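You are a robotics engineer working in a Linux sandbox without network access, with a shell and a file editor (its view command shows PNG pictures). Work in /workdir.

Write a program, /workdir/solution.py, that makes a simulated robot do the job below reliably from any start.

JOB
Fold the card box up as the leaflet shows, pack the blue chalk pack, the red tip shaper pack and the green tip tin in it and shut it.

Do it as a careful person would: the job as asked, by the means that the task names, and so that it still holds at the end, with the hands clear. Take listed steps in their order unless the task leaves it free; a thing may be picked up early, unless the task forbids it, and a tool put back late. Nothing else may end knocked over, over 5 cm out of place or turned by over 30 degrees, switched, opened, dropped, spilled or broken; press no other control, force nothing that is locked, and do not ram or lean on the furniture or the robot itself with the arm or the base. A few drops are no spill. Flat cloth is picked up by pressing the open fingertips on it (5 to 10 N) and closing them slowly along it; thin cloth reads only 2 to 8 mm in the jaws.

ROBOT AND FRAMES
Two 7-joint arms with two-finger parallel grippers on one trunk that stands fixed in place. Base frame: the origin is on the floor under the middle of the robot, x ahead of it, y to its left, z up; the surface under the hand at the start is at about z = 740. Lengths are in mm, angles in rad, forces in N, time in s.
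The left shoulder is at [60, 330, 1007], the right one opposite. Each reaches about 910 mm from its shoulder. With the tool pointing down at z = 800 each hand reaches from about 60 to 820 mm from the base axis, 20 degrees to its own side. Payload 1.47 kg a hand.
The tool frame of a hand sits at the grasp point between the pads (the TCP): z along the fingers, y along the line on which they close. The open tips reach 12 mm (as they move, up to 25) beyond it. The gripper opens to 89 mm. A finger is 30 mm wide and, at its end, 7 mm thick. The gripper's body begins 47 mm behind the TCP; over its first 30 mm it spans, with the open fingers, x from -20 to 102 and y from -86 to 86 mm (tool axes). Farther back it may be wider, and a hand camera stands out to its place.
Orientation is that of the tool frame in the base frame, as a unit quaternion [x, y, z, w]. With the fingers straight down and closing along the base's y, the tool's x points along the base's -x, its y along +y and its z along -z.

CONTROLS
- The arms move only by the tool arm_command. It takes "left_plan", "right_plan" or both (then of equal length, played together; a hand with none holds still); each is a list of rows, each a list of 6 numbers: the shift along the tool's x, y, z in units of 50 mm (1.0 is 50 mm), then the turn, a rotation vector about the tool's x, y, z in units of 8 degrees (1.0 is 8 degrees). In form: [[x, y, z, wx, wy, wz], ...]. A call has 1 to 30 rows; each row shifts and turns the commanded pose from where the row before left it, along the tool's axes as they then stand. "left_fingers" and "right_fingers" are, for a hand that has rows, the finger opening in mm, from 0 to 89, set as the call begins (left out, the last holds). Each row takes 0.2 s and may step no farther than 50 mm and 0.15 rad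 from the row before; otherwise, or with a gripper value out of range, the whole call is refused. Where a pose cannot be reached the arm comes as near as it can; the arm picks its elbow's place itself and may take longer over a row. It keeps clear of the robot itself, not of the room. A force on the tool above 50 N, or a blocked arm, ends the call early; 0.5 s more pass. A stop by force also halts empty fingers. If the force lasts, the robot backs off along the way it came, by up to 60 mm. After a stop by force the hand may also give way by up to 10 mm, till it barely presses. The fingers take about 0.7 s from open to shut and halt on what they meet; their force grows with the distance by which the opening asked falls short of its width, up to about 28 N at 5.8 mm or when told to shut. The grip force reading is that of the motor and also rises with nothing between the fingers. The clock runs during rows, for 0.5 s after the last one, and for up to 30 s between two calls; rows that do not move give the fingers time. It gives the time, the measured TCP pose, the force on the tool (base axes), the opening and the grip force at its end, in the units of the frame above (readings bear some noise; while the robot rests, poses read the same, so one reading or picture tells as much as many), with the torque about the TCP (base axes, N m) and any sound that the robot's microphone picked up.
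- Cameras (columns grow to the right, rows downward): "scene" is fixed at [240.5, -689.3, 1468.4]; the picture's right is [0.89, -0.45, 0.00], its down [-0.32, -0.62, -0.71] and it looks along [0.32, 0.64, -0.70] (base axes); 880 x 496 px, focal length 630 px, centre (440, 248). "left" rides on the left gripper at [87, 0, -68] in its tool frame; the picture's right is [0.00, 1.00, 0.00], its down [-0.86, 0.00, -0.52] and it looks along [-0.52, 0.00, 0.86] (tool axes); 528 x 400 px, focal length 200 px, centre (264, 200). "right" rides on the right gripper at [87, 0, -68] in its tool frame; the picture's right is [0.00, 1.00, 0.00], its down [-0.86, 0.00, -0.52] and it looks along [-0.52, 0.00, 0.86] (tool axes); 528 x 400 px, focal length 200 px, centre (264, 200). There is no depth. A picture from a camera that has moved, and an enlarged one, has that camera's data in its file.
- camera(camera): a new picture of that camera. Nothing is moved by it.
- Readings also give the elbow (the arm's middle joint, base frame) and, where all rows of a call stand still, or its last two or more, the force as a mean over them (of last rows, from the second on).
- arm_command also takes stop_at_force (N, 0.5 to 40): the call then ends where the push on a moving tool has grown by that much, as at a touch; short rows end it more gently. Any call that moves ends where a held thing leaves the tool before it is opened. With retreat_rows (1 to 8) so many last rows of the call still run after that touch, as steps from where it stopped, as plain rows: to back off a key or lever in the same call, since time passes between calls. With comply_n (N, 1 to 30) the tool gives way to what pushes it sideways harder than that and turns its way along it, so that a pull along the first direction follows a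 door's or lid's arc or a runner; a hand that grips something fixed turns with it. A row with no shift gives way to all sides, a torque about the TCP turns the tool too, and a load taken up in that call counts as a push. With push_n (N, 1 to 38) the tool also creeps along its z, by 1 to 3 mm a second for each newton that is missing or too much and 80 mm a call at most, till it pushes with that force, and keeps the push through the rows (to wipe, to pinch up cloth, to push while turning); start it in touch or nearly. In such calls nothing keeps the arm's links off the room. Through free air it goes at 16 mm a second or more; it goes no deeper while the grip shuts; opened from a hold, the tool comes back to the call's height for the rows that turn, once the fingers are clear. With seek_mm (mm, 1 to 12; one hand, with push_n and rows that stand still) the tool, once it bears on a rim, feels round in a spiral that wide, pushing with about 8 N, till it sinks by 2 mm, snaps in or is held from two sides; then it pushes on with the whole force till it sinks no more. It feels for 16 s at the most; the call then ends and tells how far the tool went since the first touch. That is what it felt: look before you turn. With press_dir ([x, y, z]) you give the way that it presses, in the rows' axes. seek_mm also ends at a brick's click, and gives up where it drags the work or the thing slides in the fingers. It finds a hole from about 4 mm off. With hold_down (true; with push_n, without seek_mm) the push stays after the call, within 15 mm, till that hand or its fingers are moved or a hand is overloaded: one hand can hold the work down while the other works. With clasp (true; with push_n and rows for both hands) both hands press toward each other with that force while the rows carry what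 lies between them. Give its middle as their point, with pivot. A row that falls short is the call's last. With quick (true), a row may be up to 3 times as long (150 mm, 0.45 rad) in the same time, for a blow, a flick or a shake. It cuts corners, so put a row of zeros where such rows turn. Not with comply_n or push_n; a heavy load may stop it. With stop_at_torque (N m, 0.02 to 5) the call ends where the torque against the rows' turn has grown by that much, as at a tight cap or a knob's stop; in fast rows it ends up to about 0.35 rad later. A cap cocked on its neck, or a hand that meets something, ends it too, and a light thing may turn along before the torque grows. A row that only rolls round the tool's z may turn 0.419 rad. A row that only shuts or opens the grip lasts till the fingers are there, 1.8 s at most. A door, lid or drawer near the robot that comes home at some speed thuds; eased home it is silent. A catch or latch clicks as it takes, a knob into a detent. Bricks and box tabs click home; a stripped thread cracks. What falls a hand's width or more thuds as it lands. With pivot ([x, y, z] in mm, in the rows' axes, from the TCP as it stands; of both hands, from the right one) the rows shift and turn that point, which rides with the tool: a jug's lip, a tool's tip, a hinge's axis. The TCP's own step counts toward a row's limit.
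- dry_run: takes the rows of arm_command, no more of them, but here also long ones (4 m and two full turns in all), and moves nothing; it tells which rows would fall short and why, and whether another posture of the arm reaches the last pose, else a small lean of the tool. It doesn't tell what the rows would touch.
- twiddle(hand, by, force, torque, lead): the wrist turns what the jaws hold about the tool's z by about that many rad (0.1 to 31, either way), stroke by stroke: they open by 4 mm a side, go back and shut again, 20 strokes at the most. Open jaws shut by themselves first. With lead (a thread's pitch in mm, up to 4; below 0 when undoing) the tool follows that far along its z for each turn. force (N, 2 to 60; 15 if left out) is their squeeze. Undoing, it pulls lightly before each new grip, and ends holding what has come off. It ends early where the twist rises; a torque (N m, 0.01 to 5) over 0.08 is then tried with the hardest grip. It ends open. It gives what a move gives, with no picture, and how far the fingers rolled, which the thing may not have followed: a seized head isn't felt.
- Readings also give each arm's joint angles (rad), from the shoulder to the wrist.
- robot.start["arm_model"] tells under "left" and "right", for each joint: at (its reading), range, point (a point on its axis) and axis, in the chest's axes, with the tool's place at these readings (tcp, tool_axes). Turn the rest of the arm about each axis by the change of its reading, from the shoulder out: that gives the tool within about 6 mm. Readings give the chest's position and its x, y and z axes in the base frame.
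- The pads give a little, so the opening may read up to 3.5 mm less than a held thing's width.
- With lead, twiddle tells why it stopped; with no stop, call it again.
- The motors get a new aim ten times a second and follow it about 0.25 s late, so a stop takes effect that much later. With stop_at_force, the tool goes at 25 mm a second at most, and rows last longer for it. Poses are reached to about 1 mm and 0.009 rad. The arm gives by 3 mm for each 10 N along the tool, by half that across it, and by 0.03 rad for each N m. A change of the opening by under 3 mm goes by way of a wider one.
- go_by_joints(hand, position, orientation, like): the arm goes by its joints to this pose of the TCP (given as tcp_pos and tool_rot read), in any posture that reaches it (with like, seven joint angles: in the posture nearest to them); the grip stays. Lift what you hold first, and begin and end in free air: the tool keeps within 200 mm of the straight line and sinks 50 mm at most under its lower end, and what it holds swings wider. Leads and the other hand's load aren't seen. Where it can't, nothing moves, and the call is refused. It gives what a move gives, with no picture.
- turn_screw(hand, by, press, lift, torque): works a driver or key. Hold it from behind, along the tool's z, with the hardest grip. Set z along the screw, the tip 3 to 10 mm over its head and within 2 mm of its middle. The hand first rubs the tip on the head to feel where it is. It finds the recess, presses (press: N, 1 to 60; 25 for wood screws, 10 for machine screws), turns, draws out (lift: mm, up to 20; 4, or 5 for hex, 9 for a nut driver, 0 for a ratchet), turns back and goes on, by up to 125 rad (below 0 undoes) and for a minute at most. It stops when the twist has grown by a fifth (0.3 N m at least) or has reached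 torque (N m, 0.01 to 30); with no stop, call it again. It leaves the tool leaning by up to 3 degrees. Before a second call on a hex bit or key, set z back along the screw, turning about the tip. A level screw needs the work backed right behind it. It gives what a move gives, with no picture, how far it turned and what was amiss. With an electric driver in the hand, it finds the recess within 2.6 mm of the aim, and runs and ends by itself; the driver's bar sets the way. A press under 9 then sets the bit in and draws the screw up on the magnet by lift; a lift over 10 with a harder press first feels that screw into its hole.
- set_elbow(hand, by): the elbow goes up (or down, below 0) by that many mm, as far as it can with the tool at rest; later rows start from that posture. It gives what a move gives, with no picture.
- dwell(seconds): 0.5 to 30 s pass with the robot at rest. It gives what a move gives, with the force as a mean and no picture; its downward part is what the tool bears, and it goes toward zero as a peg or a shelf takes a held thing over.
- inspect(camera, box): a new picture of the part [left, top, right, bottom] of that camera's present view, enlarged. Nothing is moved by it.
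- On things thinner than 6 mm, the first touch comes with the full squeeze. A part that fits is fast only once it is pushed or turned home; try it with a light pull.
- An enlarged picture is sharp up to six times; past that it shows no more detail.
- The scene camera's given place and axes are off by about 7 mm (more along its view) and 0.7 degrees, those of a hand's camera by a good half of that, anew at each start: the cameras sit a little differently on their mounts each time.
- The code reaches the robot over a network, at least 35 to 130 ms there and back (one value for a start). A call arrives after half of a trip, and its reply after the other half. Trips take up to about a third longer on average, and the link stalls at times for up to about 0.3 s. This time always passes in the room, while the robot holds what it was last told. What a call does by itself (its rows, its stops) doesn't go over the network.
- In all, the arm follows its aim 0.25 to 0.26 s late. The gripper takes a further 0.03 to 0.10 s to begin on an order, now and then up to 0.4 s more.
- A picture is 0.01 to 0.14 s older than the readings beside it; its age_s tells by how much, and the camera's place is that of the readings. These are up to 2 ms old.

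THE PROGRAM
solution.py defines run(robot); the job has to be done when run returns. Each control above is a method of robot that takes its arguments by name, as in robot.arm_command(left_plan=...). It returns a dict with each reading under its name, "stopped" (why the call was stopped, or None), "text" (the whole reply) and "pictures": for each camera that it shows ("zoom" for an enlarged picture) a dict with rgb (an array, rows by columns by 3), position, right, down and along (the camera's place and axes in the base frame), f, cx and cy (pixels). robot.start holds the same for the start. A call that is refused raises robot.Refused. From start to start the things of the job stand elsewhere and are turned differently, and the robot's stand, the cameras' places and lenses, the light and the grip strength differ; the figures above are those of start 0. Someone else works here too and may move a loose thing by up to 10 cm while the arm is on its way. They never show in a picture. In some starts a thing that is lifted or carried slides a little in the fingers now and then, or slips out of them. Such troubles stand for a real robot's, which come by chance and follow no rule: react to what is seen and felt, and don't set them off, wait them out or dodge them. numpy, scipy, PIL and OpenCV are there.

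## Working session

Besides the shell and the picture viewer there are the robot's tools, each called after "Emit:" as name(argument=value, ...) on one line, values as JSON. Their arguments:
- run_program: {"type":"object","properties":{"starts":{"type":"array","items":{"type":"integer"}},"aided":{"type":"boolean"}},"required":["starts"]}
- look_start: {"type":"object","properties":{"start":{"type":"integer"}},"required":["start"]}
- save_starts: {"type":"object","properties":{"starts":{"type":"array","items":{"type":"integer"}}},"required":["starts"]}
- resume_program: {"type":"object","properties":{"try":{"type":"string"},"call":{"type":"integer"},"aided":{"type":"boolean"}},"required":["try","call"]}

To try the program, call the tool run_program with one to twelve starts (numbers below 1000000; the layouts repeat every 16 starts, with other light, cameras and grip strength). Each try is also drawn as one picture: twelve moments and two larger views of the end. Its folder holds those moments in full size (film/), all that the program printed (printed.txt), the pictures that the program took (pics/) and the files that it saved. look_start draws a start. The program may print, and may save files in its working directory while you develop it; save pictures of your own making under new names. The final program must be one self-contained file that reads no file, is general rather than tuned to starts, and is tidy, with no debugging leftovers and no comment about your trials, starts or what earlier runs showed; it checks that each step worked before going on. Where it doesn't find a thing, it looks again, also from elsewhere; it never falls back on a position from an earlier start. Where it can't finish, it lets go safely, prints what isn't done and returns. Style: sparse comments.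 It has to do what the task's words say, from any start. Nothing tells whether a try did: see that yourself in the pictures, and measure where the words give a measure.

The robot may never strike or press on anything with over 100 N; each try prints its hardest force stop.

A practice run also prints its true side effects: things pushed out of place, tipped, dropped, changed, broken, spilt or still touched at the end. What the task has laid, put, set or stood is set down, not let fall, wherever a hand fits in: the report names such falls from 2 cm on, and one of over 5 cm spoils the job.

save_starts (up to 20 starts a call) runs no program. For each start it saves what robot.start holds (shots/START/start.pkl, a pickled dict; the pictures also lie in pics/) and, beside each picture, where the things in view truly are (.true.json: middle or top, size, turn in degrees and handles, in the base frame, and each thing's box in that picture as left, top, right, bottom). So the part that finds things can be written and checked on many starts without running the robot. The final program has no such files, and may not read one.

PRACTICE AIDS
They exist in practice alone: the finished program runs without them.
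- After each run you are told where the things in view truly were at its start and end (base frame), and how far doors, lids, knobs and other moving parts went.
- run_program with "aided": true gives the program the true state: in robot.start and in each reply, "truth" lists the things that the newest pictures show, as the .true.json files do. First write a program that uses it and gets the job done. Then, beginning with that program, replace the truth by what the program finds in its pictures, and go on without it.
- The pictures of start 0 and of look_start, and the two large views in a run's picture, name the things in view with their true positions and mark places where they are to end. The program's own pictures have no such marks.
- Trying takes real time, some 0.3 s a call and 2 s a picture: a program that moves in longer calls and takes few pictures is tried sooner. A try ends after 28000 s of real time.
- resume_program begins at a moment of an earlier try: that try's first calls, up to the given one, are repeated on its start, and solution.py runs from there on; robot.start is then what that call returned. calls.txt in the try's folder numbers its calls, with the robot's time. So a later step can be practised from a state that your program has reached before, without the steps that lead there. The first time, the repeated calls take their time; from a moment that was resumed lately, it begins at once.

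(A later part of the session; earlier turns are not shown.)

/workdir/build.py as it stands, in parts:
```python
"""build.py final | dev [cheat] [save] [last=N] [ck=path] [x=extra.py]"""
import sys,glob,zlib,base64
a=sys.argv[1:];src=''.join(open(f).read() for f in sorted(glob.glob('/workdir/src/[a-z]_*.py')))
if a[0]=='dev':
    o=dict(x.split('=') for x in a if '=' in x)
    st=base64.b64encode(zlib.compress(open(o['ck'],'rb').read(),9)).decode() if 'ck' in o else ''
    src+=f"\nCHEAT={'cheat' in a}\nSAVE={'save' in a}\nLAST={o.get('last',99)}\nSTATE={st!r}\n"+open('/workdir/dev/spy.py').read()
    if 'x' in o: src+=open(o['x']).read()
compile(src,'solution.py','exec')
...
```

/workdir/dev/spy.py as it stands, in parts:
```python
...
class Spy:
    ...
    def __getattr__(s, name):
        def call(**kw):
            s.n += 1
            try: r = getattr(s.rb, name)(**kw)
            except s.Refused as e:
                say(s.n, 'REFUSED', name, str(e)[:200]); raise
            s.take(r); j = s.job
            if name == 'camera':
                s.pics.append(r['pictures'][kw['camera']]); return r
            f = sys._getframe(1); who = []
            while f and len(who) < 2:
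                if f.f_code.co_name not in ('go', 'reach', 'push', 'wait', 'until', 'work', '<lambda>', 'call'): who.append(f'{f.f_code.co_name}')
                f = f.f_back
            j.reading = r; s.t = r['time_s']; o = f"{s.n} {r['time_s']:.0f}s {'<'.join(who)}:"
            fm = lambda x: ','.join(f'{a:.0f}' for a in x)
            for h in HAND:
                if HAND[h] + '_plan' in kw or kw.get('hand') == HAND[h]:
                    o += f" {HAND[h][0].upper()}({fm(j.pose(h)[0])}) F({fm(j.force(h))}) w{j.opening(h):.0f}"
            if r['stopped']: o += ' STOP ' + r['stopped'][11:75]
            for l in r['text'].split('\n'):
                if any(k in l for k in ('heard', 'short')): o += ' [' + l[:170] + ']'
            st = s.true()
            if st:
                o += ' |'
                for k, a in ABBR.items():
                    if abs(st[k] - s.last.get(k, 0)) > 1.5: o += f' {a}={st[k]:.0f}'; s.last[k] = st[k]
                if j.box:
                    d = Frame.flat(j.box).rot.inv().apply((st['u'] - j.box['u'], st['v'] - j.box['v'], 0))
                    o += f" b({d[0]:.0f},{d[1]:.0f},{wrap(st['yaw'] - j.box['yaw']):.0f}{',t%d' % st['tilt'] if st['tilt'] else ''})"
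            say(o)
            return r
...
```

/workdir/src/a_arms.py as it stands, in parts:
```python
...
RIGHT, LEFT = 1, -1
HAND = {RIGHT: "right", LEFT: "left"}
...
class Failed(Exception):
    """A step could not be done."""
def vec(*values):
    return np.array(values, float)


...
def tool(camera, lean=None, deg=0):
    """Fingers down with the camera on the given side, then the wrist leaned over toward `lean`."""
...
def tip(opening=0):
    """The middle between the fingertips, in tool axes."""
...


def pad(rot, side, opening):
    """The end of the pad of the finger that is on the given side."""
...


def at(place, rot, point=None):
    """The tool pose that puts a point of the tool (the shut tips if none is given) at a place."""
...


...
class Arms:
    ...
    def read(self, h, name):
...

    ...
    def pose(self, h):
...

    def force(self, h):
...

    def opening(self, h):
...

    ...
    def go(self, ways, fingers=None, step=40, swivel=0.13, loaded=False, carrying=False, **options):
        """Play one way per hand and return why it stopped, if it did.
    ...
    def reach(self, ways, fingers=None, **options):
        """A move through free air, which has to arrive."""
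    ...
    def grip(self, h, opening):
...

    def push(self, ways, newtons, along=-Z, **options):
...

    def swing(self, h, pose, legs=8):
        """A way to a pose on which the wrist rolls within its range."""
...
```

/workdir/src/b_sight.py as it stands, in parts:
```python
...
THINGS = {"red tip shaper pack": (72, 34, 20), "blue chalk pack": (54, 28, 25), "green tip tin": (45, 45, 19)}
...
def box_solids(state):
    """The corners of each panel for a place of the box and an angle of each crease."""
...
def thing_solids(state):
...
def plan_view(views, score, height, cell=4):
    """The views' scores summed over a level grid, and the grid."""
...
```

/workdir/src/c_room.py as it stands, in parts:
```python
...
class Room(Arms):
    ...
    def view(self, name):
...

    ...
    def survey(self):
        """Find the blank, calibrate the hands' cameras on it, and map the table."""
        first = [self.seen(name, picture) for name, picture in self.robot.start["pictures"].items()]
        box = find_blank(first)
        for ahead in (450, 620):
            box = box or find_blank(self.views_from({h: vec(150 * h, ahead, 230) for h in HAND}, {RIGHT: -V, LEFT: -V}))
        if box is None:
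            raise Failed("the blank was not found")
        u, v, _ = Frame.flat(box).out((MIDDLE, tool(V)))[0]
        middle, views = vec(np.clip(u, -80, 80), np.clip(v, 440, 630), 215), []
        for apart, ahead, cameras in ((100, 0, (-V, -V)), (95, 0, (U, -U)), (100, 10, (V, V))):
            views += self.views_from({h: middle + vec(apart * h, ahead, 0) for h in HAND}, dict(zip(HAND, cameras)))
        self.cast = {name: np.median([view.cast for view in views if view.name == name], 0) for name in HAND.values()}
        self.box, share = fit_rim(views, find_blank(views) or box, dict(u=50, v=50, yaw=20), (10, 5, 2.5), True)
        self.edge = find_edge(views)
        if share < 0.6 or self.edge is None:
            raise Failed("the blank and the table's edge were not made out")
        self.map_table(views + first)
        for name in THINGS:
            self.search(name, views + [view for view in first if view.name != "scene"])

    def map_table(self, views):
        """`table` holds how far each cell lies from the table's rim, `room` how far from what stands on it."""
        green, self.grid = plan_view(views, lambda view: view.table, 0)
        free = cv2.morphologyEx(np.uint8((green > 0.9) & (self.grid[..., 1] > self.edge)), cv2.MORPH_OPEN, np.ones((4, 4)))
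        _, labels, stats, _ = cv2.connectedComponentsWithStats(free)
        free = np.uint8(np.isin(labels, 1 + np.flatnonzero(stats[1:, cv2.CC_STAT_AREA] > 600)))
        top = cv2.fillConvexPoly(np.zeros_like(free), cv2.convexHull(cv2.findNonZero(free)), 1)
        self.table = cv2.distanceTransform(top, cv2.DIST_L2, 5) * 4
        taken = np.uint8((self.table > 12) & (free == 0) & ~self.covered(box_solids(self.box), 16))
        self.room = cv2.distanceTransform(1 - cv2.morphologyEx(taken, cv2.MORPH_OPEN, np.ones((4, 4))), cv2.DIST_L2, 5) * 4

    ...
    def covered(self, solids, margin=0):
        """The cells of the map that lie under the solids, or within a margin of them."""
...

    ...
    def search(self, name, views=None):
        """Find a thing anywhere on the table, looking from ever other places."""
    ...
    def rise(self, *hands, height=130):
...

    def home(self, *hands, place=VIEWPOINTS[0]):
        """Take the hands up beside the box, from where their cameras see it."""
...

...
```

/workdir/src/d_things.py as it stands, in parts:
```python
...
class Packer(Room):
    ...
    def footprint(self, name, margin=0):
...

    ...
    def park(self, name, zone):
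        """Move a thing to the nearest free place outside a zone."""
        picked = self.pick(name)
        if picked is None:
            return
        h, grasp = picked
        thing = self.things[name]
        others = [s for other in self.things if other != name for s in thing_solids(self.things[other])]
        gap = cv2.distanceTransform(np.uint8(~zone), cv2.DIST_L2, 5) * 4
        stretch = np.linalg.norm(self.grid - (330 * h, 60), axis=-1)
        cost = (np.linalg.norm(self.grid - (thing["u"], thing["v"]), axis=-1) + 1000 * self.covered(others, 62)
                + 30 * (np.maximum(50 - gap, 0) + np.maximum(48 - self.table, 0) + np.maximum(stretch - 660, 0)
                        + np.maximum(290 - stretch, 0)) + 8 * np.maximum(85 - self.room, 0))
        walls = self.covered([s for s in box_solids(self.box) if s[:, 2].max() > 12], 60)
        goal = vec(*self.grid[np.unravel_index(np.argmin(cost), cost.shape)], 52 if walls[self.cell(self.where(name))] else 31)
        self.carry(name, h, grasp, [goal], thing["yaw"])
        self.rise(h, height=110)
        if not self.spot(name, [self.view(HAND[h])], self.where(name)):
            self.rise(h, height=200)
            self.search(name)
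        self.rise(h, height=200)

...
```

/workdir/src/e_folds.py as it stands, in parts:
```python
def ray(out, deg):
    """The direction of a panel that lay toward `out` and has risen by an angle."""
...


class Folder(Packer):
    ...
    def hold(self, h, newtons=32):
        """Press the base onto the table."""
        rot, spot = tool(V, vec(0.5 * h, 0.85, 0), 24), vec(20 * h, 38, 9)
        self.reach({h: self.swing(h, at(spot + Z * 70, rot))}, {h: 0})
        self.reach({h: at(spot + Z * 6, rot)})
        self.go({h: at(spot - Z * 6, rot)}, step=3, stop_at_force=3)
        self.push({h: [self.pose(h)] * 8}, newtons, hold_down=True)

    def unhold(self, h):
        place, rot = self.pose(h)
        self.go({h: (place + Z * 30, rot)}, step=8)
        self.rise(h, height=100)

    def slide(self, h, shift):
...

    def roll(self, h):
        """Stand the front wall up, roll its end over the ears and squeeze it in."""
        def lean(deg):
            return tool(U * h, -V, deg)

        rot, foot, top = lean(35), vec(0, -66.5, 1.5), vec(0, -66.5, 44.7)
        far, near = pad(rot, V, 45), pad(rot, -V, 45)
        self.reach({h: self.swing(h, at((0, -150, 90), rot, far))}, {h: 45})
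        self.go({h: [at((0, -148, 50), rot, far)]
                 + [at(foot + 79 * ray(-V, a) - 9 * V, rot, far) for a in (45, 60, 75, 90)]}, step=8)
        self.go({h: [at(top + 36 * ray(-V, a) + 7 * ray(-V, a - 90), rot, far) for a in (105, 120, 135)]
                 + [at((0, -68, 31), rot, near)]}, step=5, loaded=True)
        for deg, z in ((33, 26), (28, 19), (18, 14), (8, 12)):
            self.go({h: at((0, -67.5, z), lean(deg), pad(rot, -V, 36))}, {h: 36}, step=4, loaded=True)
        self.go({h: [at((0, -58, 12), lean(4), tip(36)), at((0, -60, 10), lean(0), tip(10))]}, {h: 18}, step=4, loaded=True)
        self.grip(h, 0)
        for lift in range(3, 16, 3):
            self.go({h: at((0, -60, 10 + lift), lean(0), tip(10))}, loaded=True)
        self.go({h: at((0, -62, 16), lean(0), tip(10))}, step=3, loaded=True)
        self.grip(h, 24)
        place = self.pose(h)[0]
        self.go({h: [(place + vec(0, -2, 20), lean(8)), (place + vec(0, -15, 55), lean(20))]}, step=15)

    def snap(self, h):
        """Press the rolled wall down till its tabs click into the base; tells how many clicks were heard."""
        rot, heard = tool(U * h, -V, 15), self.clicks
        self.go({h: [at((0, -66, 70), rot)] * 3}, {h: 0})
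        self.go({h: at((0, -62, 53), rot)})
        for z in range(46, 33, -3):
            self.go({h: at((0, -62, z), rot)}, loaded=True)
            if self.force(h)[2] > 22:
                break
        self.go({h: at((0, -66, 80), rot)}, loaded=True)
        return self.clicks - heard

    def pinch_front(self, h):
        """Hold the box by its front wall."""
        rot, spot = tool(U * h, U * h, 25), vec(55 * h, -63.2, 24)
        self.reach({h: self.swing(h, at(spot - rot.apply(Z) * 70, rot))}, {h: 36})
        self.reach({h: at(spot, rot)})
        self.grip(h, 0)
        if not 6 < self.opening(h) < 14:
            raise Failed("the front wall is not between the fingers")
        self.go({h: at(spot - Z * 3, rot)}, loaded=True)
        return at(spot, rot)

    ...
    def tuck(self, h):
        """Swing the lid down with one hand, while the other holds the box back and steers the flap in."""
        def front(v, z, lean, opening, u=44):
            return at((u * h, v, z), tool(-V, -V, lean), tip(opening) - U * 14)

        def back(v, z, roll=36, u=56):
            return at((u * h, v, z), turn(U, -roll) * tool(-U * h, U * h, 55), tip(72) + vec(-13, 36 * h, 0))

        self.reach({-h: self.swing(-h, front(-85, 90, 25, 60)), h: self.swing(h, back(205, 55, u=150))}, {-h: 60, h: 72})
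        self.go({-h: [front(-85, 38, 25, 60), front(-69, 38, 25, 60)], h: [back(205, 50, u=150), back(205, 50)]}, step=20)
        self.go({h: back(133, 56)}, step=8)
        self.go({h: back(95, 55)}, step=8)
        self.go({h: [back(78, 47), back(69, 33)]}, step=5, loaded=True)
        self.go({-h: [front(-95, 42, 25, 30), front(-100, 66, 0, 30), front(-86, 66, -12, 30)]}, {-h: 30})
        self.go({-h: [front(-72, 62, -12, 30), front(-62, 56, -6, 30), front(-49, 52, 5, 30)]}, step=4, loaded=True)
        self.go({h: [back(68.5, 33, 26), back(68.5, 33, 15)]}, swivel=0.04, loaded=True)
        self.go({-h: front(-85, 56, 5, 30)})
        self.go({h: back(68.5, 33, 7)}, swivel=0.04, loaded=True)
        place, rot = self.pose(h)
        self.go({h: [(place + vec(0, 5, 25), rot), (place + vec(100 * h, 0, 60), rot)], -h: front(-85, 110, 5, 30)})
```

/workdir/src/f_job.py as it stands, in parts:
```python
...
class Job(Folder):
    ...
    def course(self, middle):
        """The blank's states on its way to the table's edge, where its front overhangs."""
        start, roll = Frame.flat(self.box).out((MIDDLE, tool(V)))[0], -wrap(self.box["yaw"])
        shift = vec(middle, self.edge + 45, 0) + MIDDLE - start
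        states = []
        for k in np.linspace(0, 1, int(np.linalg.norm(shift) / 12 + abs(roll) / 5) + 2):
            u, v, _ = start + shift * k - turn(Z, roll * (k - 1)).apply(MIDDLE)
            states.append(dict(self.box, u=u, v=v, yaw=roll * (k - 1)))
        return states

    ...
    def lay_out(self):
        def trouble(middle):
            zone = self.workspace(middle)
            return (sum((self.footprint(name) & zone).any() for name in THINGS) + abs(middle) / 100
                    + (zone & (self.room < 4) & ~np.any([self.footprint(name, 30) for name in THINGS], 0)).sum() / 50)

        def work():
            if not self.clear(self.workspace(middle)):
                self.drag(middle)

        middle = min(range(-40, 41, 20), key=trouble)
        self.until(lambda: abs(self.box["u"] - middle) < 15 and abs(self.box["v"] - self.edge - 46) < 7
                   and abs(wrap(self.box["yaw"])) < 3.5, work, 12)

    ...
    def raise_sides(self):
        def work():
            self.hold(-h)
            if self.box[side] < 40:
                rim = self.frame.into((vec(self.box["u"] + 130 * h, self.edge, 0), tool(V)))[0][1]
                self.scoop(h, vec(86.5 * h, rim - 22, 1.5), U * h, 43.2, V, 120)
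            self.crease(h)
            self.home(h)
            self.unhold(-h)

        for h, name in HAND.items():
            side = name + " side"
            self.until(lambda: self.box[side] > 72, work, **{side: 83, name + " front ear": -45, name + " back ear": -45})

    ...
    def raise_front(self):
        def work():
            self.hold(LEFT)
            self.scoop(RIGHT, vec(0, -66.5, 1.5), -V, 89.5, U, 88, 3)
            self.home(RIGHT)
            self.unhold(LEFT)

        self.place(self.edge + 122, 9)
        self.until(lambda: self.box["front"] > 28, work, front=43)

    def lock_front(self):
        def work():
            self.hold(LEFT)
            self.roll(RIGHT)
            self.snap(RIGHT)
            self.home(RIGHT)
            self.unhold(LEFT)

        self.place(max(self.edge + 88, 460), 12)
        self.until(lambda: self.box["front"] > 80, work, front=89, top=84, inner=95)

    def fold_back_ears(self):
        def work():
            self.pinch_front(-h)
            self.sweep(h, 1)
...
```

View /workdir/runs/041_start12/film.png

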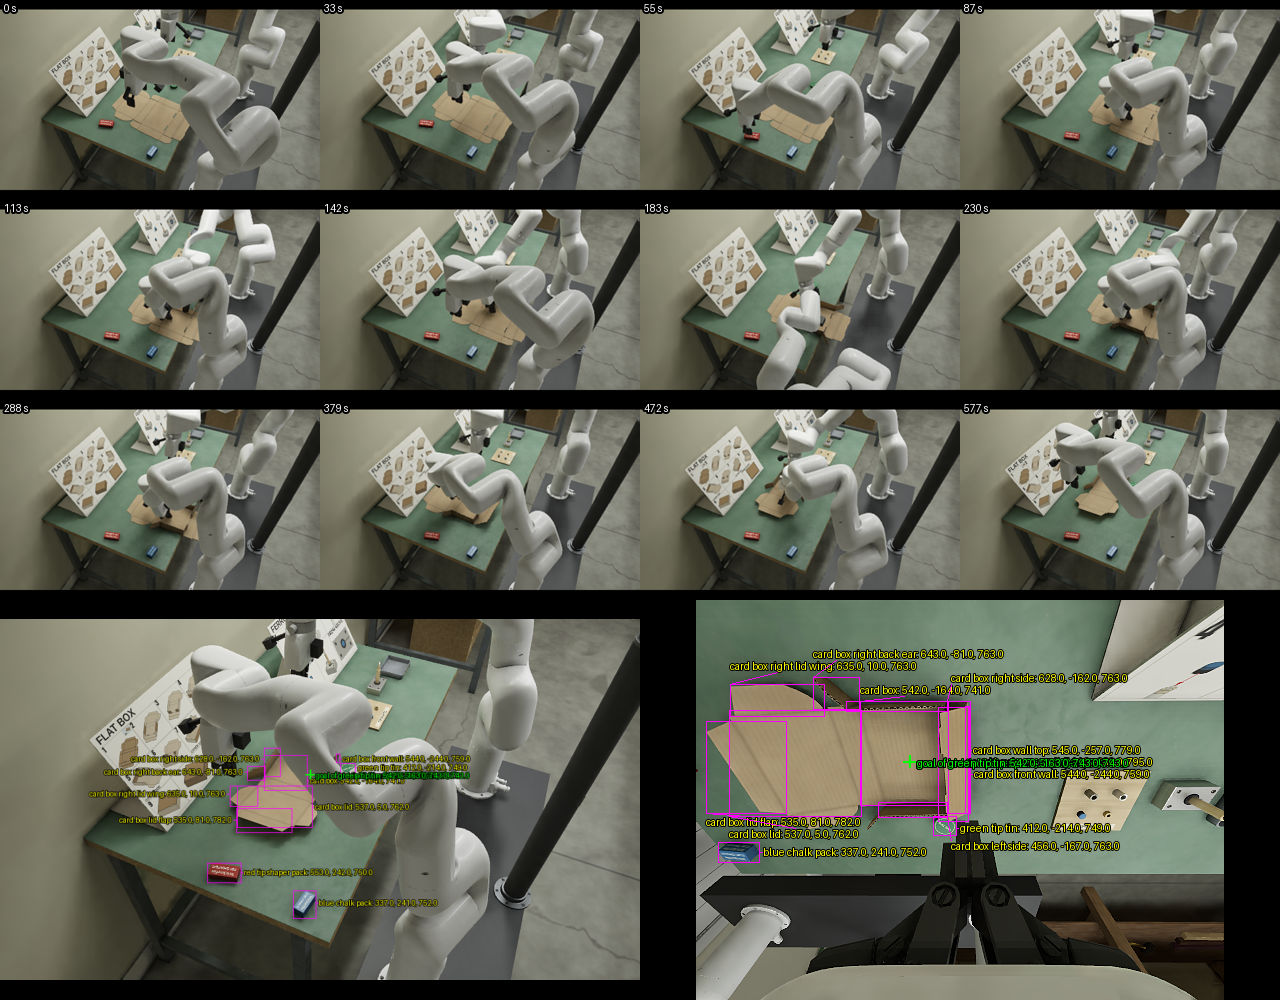

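```bash
cd /workdir; python3 - <<'E'
import re
def sub(path, old, new):
    s=open(path).read(); assert s.count(old)==1,(path,old,s.count(old)); open(path,'w').write(s.replace(old,new))
F='src/e_folds.py'
sub(F,'''        """Press the base onto the table."""
''','''        """Press the base onto the table; the hand yields a little sideways, or the box would creep."""
''')
sub(F,'''        self.push({h: [self.pose(h)] * 8}, newtons, hold_down=True)
''','''        place, rot = self.pose(h)
        self.push({h: [(place, rot)] * 2 + [(place + vec(6 * h, -9, 0) * newtons / 32, rot)] * 4}, newtons,
                  step=3, hold_down=True)
''')
s=open(F).read()
a=s.index('    def roll(self, h):'); b=s.index('    def pinch_front')
s=s[:a]+'''    def roll(self, h):
        """Stand the front wall up, roll its end over the ears and squeeze it in."""
        def lean(deg):
            return tool(U * h, -V, deg)

        def behind(hinge, radius, deg):
            return at(hinge + radius * ray(-V, deg) + 8 * ray(-V, deg - 90), rot, far)

        rot, foot, top = lean(35), vec(0, -66.5, 1.5), vec(0, -66.5, 44.7)
        far, near = pad(rot, V, 45), pad(rot, -V, 45)
        if self.box["top"] + self.box["inner"] < 45:
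            start = max(self.box["front"], 35)
            end = foot + 89.5 * ray(-V, start)
            self.reach({h: self.swing(h, at(end + vec(0, -18, 30), rot, far))}, {h: 45})
            self.go({h: [at(end + vec(0, -16, -18), rot, far)] + [behind(foot, 74, a) for a in np.linspace(start, 90, 5)]},
                    step=8)
            self.go({h: [behind(top, 34, 105), behind(top, 36, 120), behind(top, 36, 135), at((0, -68, 31), rot, near)]},
                    step=5, loaded=True)
        else:
            self.reach({h: self.swing(h, at((0, -130, 70), rot, pad(rot, -V, 70)))}, {h: 70})
            self.go({h: [at((0, v, 30), rot, pad(rot, -V, 70)) for v in (-125, -68)]}, step=8)
            self.go({h: [at((0, -68, 31), rot, near)] * 2}, {h: 45}, step=5, loaded=True)
        for deg, z in ((33, 26), (28, 19), (18, 14), (8, 12)):
            self.go({h: at((0, -68.5, z), lean(deg), pad(rot, -V, 36))}, {h: 36}, step=4, loaded=True)
        self.go({h: [at((0, -60, 12), lean(4), tip(36)), at((0, -63, 10), lean(0), tip(10))]}, {h: 18}, step=4, loaded=True)
        self.grip(h, 0)
        for lift in range(3, 16, 3):
            self.go({h: at((0, -63, 10 + lift), lean(0), tip(10))}, loaded=True)
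        self.go({h: at((0, -64, 16), lean(0), tip(10))}, step=3, loaded=True)
        doubled = 7 < self.opening(h) < 13
        self.grip(h, 24)
        place = self.pose(h)[0]
        self.go({h: [(place + vec(0, -2, 20), lean(8)), (place + vec(0, -15, 55), lean(20))]}, step=15)
        if not doubled:
            self.rise(h, height=150)
            raise Failed("the front wall did not double over")

    def snap(self, h, u=0):
        """Press the rolled wall down till its tabs click into the base."""
        rot = tool(U * h, -V, 15)
        self.reach({h: self.swing(h, at((u, -66, 72), rot), 4)}, {h: 0})
        self.go({h: at((u, -63, 53), rot)})
        for z in range(46, 33, -3):
            if self.go({h: at((u, -63, z), rot)}, loaded=True) or self.force(h)[2] > 22:
                break
        self.go({h: at((u, -66, 80), rot)}, loaded=True)

'''+s[b:]
s=s.replace("back(68.5, 33, 7)}","back(68.5, 33, 10)}")
open(F,'w').write(s)

J='src/f_job.py'
sub(J,'self.edge + 45, 0)','self.edge + 27, 0)')
sub(J,'abs(self.box["v"] - self.edge - 46) < 7','abs(self.box["v"] - self.edge - 27) < 7')
sub(J,'''        for h, name in HAND.items():
            ear = name + " front ear"
''','''        self.place(self.edge + 122, 9)
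        for h, name in HAND.items():
            ear = name + " front ear"
''')
sub(J,'''            self.roll(RIGHT)
            self.snap(RIGHT)
            self.home(RIGHT)
            self.unhold(LEFT)

        self.place(max(self.edge + 88, 460), 12)
''','''            self.roll(RIGHT)
            for u in (0, 45, -45):
                self.snap(RIGHT, u)
                if self.clicks > 1:
                    break
            self.home(RIGHT)
            self.unhold(LEFT)

        self.clicks = 0
        self.place(max(self.edge + 88, 460), 12)
''')
D='src/d_things.py'
sub(D,'''                + 30 * (np.maximum(50 - gap, 0) + np.maximum(48 - self.table, 0) + np.maximum(stretch - 660, 0)
                        + np.maximum(290 - stretch, 0)) + 8 * np.maximum(85 - self.room, 0))''',
'''                + 300 * np.maximum(thing["size"][0] * 0.56 + 10 - gap, 0) + 8 * np.maximum(85 - self.room, 0)
                + 30 * (np.maximum(48 - self.table, 0) + np.maximum(stretch - 660, 0) + np.maximum(290 - stretch, 0)))''')
R='src/c_room.py'
sub(R,'''        self.map_table(views + first)
        for name in THINGS:
            self.search(name, views + [view for view in first if view.name != "scene"])

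    def map_table(self, views):
        """`table` holds how far each cell lies from the table's rim, `room` how far from what stands on it."""
        green, self.grid = plan_view(views, lambda view: view.table, 0)
''','''        self.map_table(views + [view for view in first if view.name != "scene"], first)

    def map_table(self, views, more):
        """`table` holds how far each cell lies from the table's rim, `room` how far from other people's things."""
        green, self.grid = plan_view(views + [view for view in more if view not in views], lambda view: view.table, 0)
''')
s=open(R).read()
s=s.replace('''        self.map_table(views + [view for view in first if view.name != "scene"], first)

    def map_table(self, views, more):
        """`table` holds how far each cell lies from the table's rim, `room` how far from other people's things."""
        green, self.grid = plan_view(views + [view for view in more if view not in views], lambda view: view.table, 0)
''','''        self.map_table(views + first)

    def map_table(self, views):
        """Find the things. `table` holds how far each cell lies from the table's rim, `room` how far from all else."""
        green, self.grid = plan_view(views, lambda view: view.table, 0)
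''')
s=s.replace('''        taken = np.uint8((self.table > 12) & (free == 0) & ~self.covered(box_solids(self.box), 16))
''','''        for name in THINGS:
            self.search(name, [view for view in views if view.name != "scene"])
        ours = self.covered(box_solids(self.box) + [thing_solids(thing)[0] for thing in self.things.values()], 18)
        taken = np.uint8((self.table > 12) & (free == 0) & ~ours)
''')
open(R,'w').write(s)
sub('dev/spy.py',"""            if r['stopped']: o += ' STOP ' + r['stopped'][11:75]
""","""            if r['stopped']: o += ' STOP ' + r['stopped'][11:].replace('the force on the tool ', '')[:50]
            if r['stopped'] and 'changed' not in r['stopped']: o += ' J' + str([np.round(r[x + '_joint angles'], 1).tolist() for x in HAND.values()])
""")
E
grep -n "taken\|room" src/f_job.py; sed -n 28,62p src/c_room.py; python3 build.py dev save
```

```text
82:                    + (zone & (self.room < 4) & ~np.any([self.footprint(name, 30) for name in THINGS], 0)).sum() / 50)
        self.wait(0.5)
        return [self.view(name) for name in HAND.values()]

    def survey(self):
        """Find the blank, calibrate the hands' cameras on it, and map the table."""
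        first = [self.seen(name, picture) for name, picture in self.robot.start["pictures"].items()]
        box = find_blank(first)
        for ahead in (450, 620):
            box = box or find_blank(self.views_from({h: vec(150 * h, ahead, 230) for h in HAND}, {RIGHT: -V, LEFT: -V}))
        if box is None:
            raise Failed("the blank was not found")
        u, v, _ = Frame.flat(box).out((MIDDLE, tool(V)))[0]
        middle, views = vec(np.clip(u, -80, 80), np.clip(v, 440, 630), 215), []
        for apart, ahead, cameras in ((100, 0, (-V, -V)), (95, 0, (U, -U)), (100, 10, (V, V))):
            views += self.views_from({h: middle + vec(apart * h, ahead, 0) for h in HAND}, dict(zip(HAND, cameras)))
        self.cast = {name: np.median([view.cast for view in views if view.name == name], 0) for name in HAND.values()}
        self.box, share = fit_rim(views, find_blank(views) or box, dict(u=50, v=50, yaw=20), (10, 5, 2.5), True)
        self.edge = find_edge(views)
        if share < 0.6 or self.edge is None:
            raise Failed("the blank and the table's edge were not made out")
        self.map_table(views + first)

    def map_table(self, views):
        """Find the things. `table` holds how far each cell lies from the table's rim, `room` how far from all else."""
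        green, self.grid = plan_view(views, lambda view: view.table, 0)
        free = cv2.morphologyEx(np.uint8((green > 0.9) & (self.grid[..., 1] > self.edge)), cv2.MORPH_OPEN, np.ones((4, 4)))
        _, labels, stats, _ = cv2.connectedComponentsWithStats(free)
        free = np.uint8(np.isin(labels, 1 + np.flatnonzero(stats[1:, cv2.CC_STAT_AREA] > 600)))
        top = cv2.fillConvexPoly(np.zeros_like(free), cv2.convexHull(cv2.findNonZero(free)), 1)
        self.table = cv2.distanceTransform(top, cv2.DIST_L2, 5) * 4
        for name in THINGS:
            self.search(name, [view for view in views if view.name != "scene"])
        ours = self.covered(box_solids(self.box) + [thing_solids(thing)[0] for thing in self.things.values()], 18)
        taken = np.uint8((self.table > 12) & (free == 0) & ~ours)
        self.room = cv2.distanceTransform(1 - cv2.morphologyEx(taken, cv2.MORPH_OPEN, np.ones((4, 4))), cv2.DIST_L2, 5) * 4
1432 lines
```

```bash
cd /workdir; python3 - <<'E'
def sub(path, old, new):
    s=open(path).read(); assert s.count(old)==1,(path,old,s.count(old)); open(path,'w').write(s.replace(old,new))
sub('src/f_job.py','''            return (sum((self.footprint(name) & zone).any() for name in THINGS) + abs(middle) / 100
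                    + (zone & (self.room < 4) & ~np.any([self.footprint(name, 30) for name in THINGS], 0)).sum() / 50)
''','''            in_the_way = sum((self.footprint(name) & zone).any() for name in THINGS)
            return in_the_way + abs(middle) / 100 + (zone & (self.room < 4)).sum() / 50
''')
E
python3 build.py dev save
```

```text
1432 lines
```

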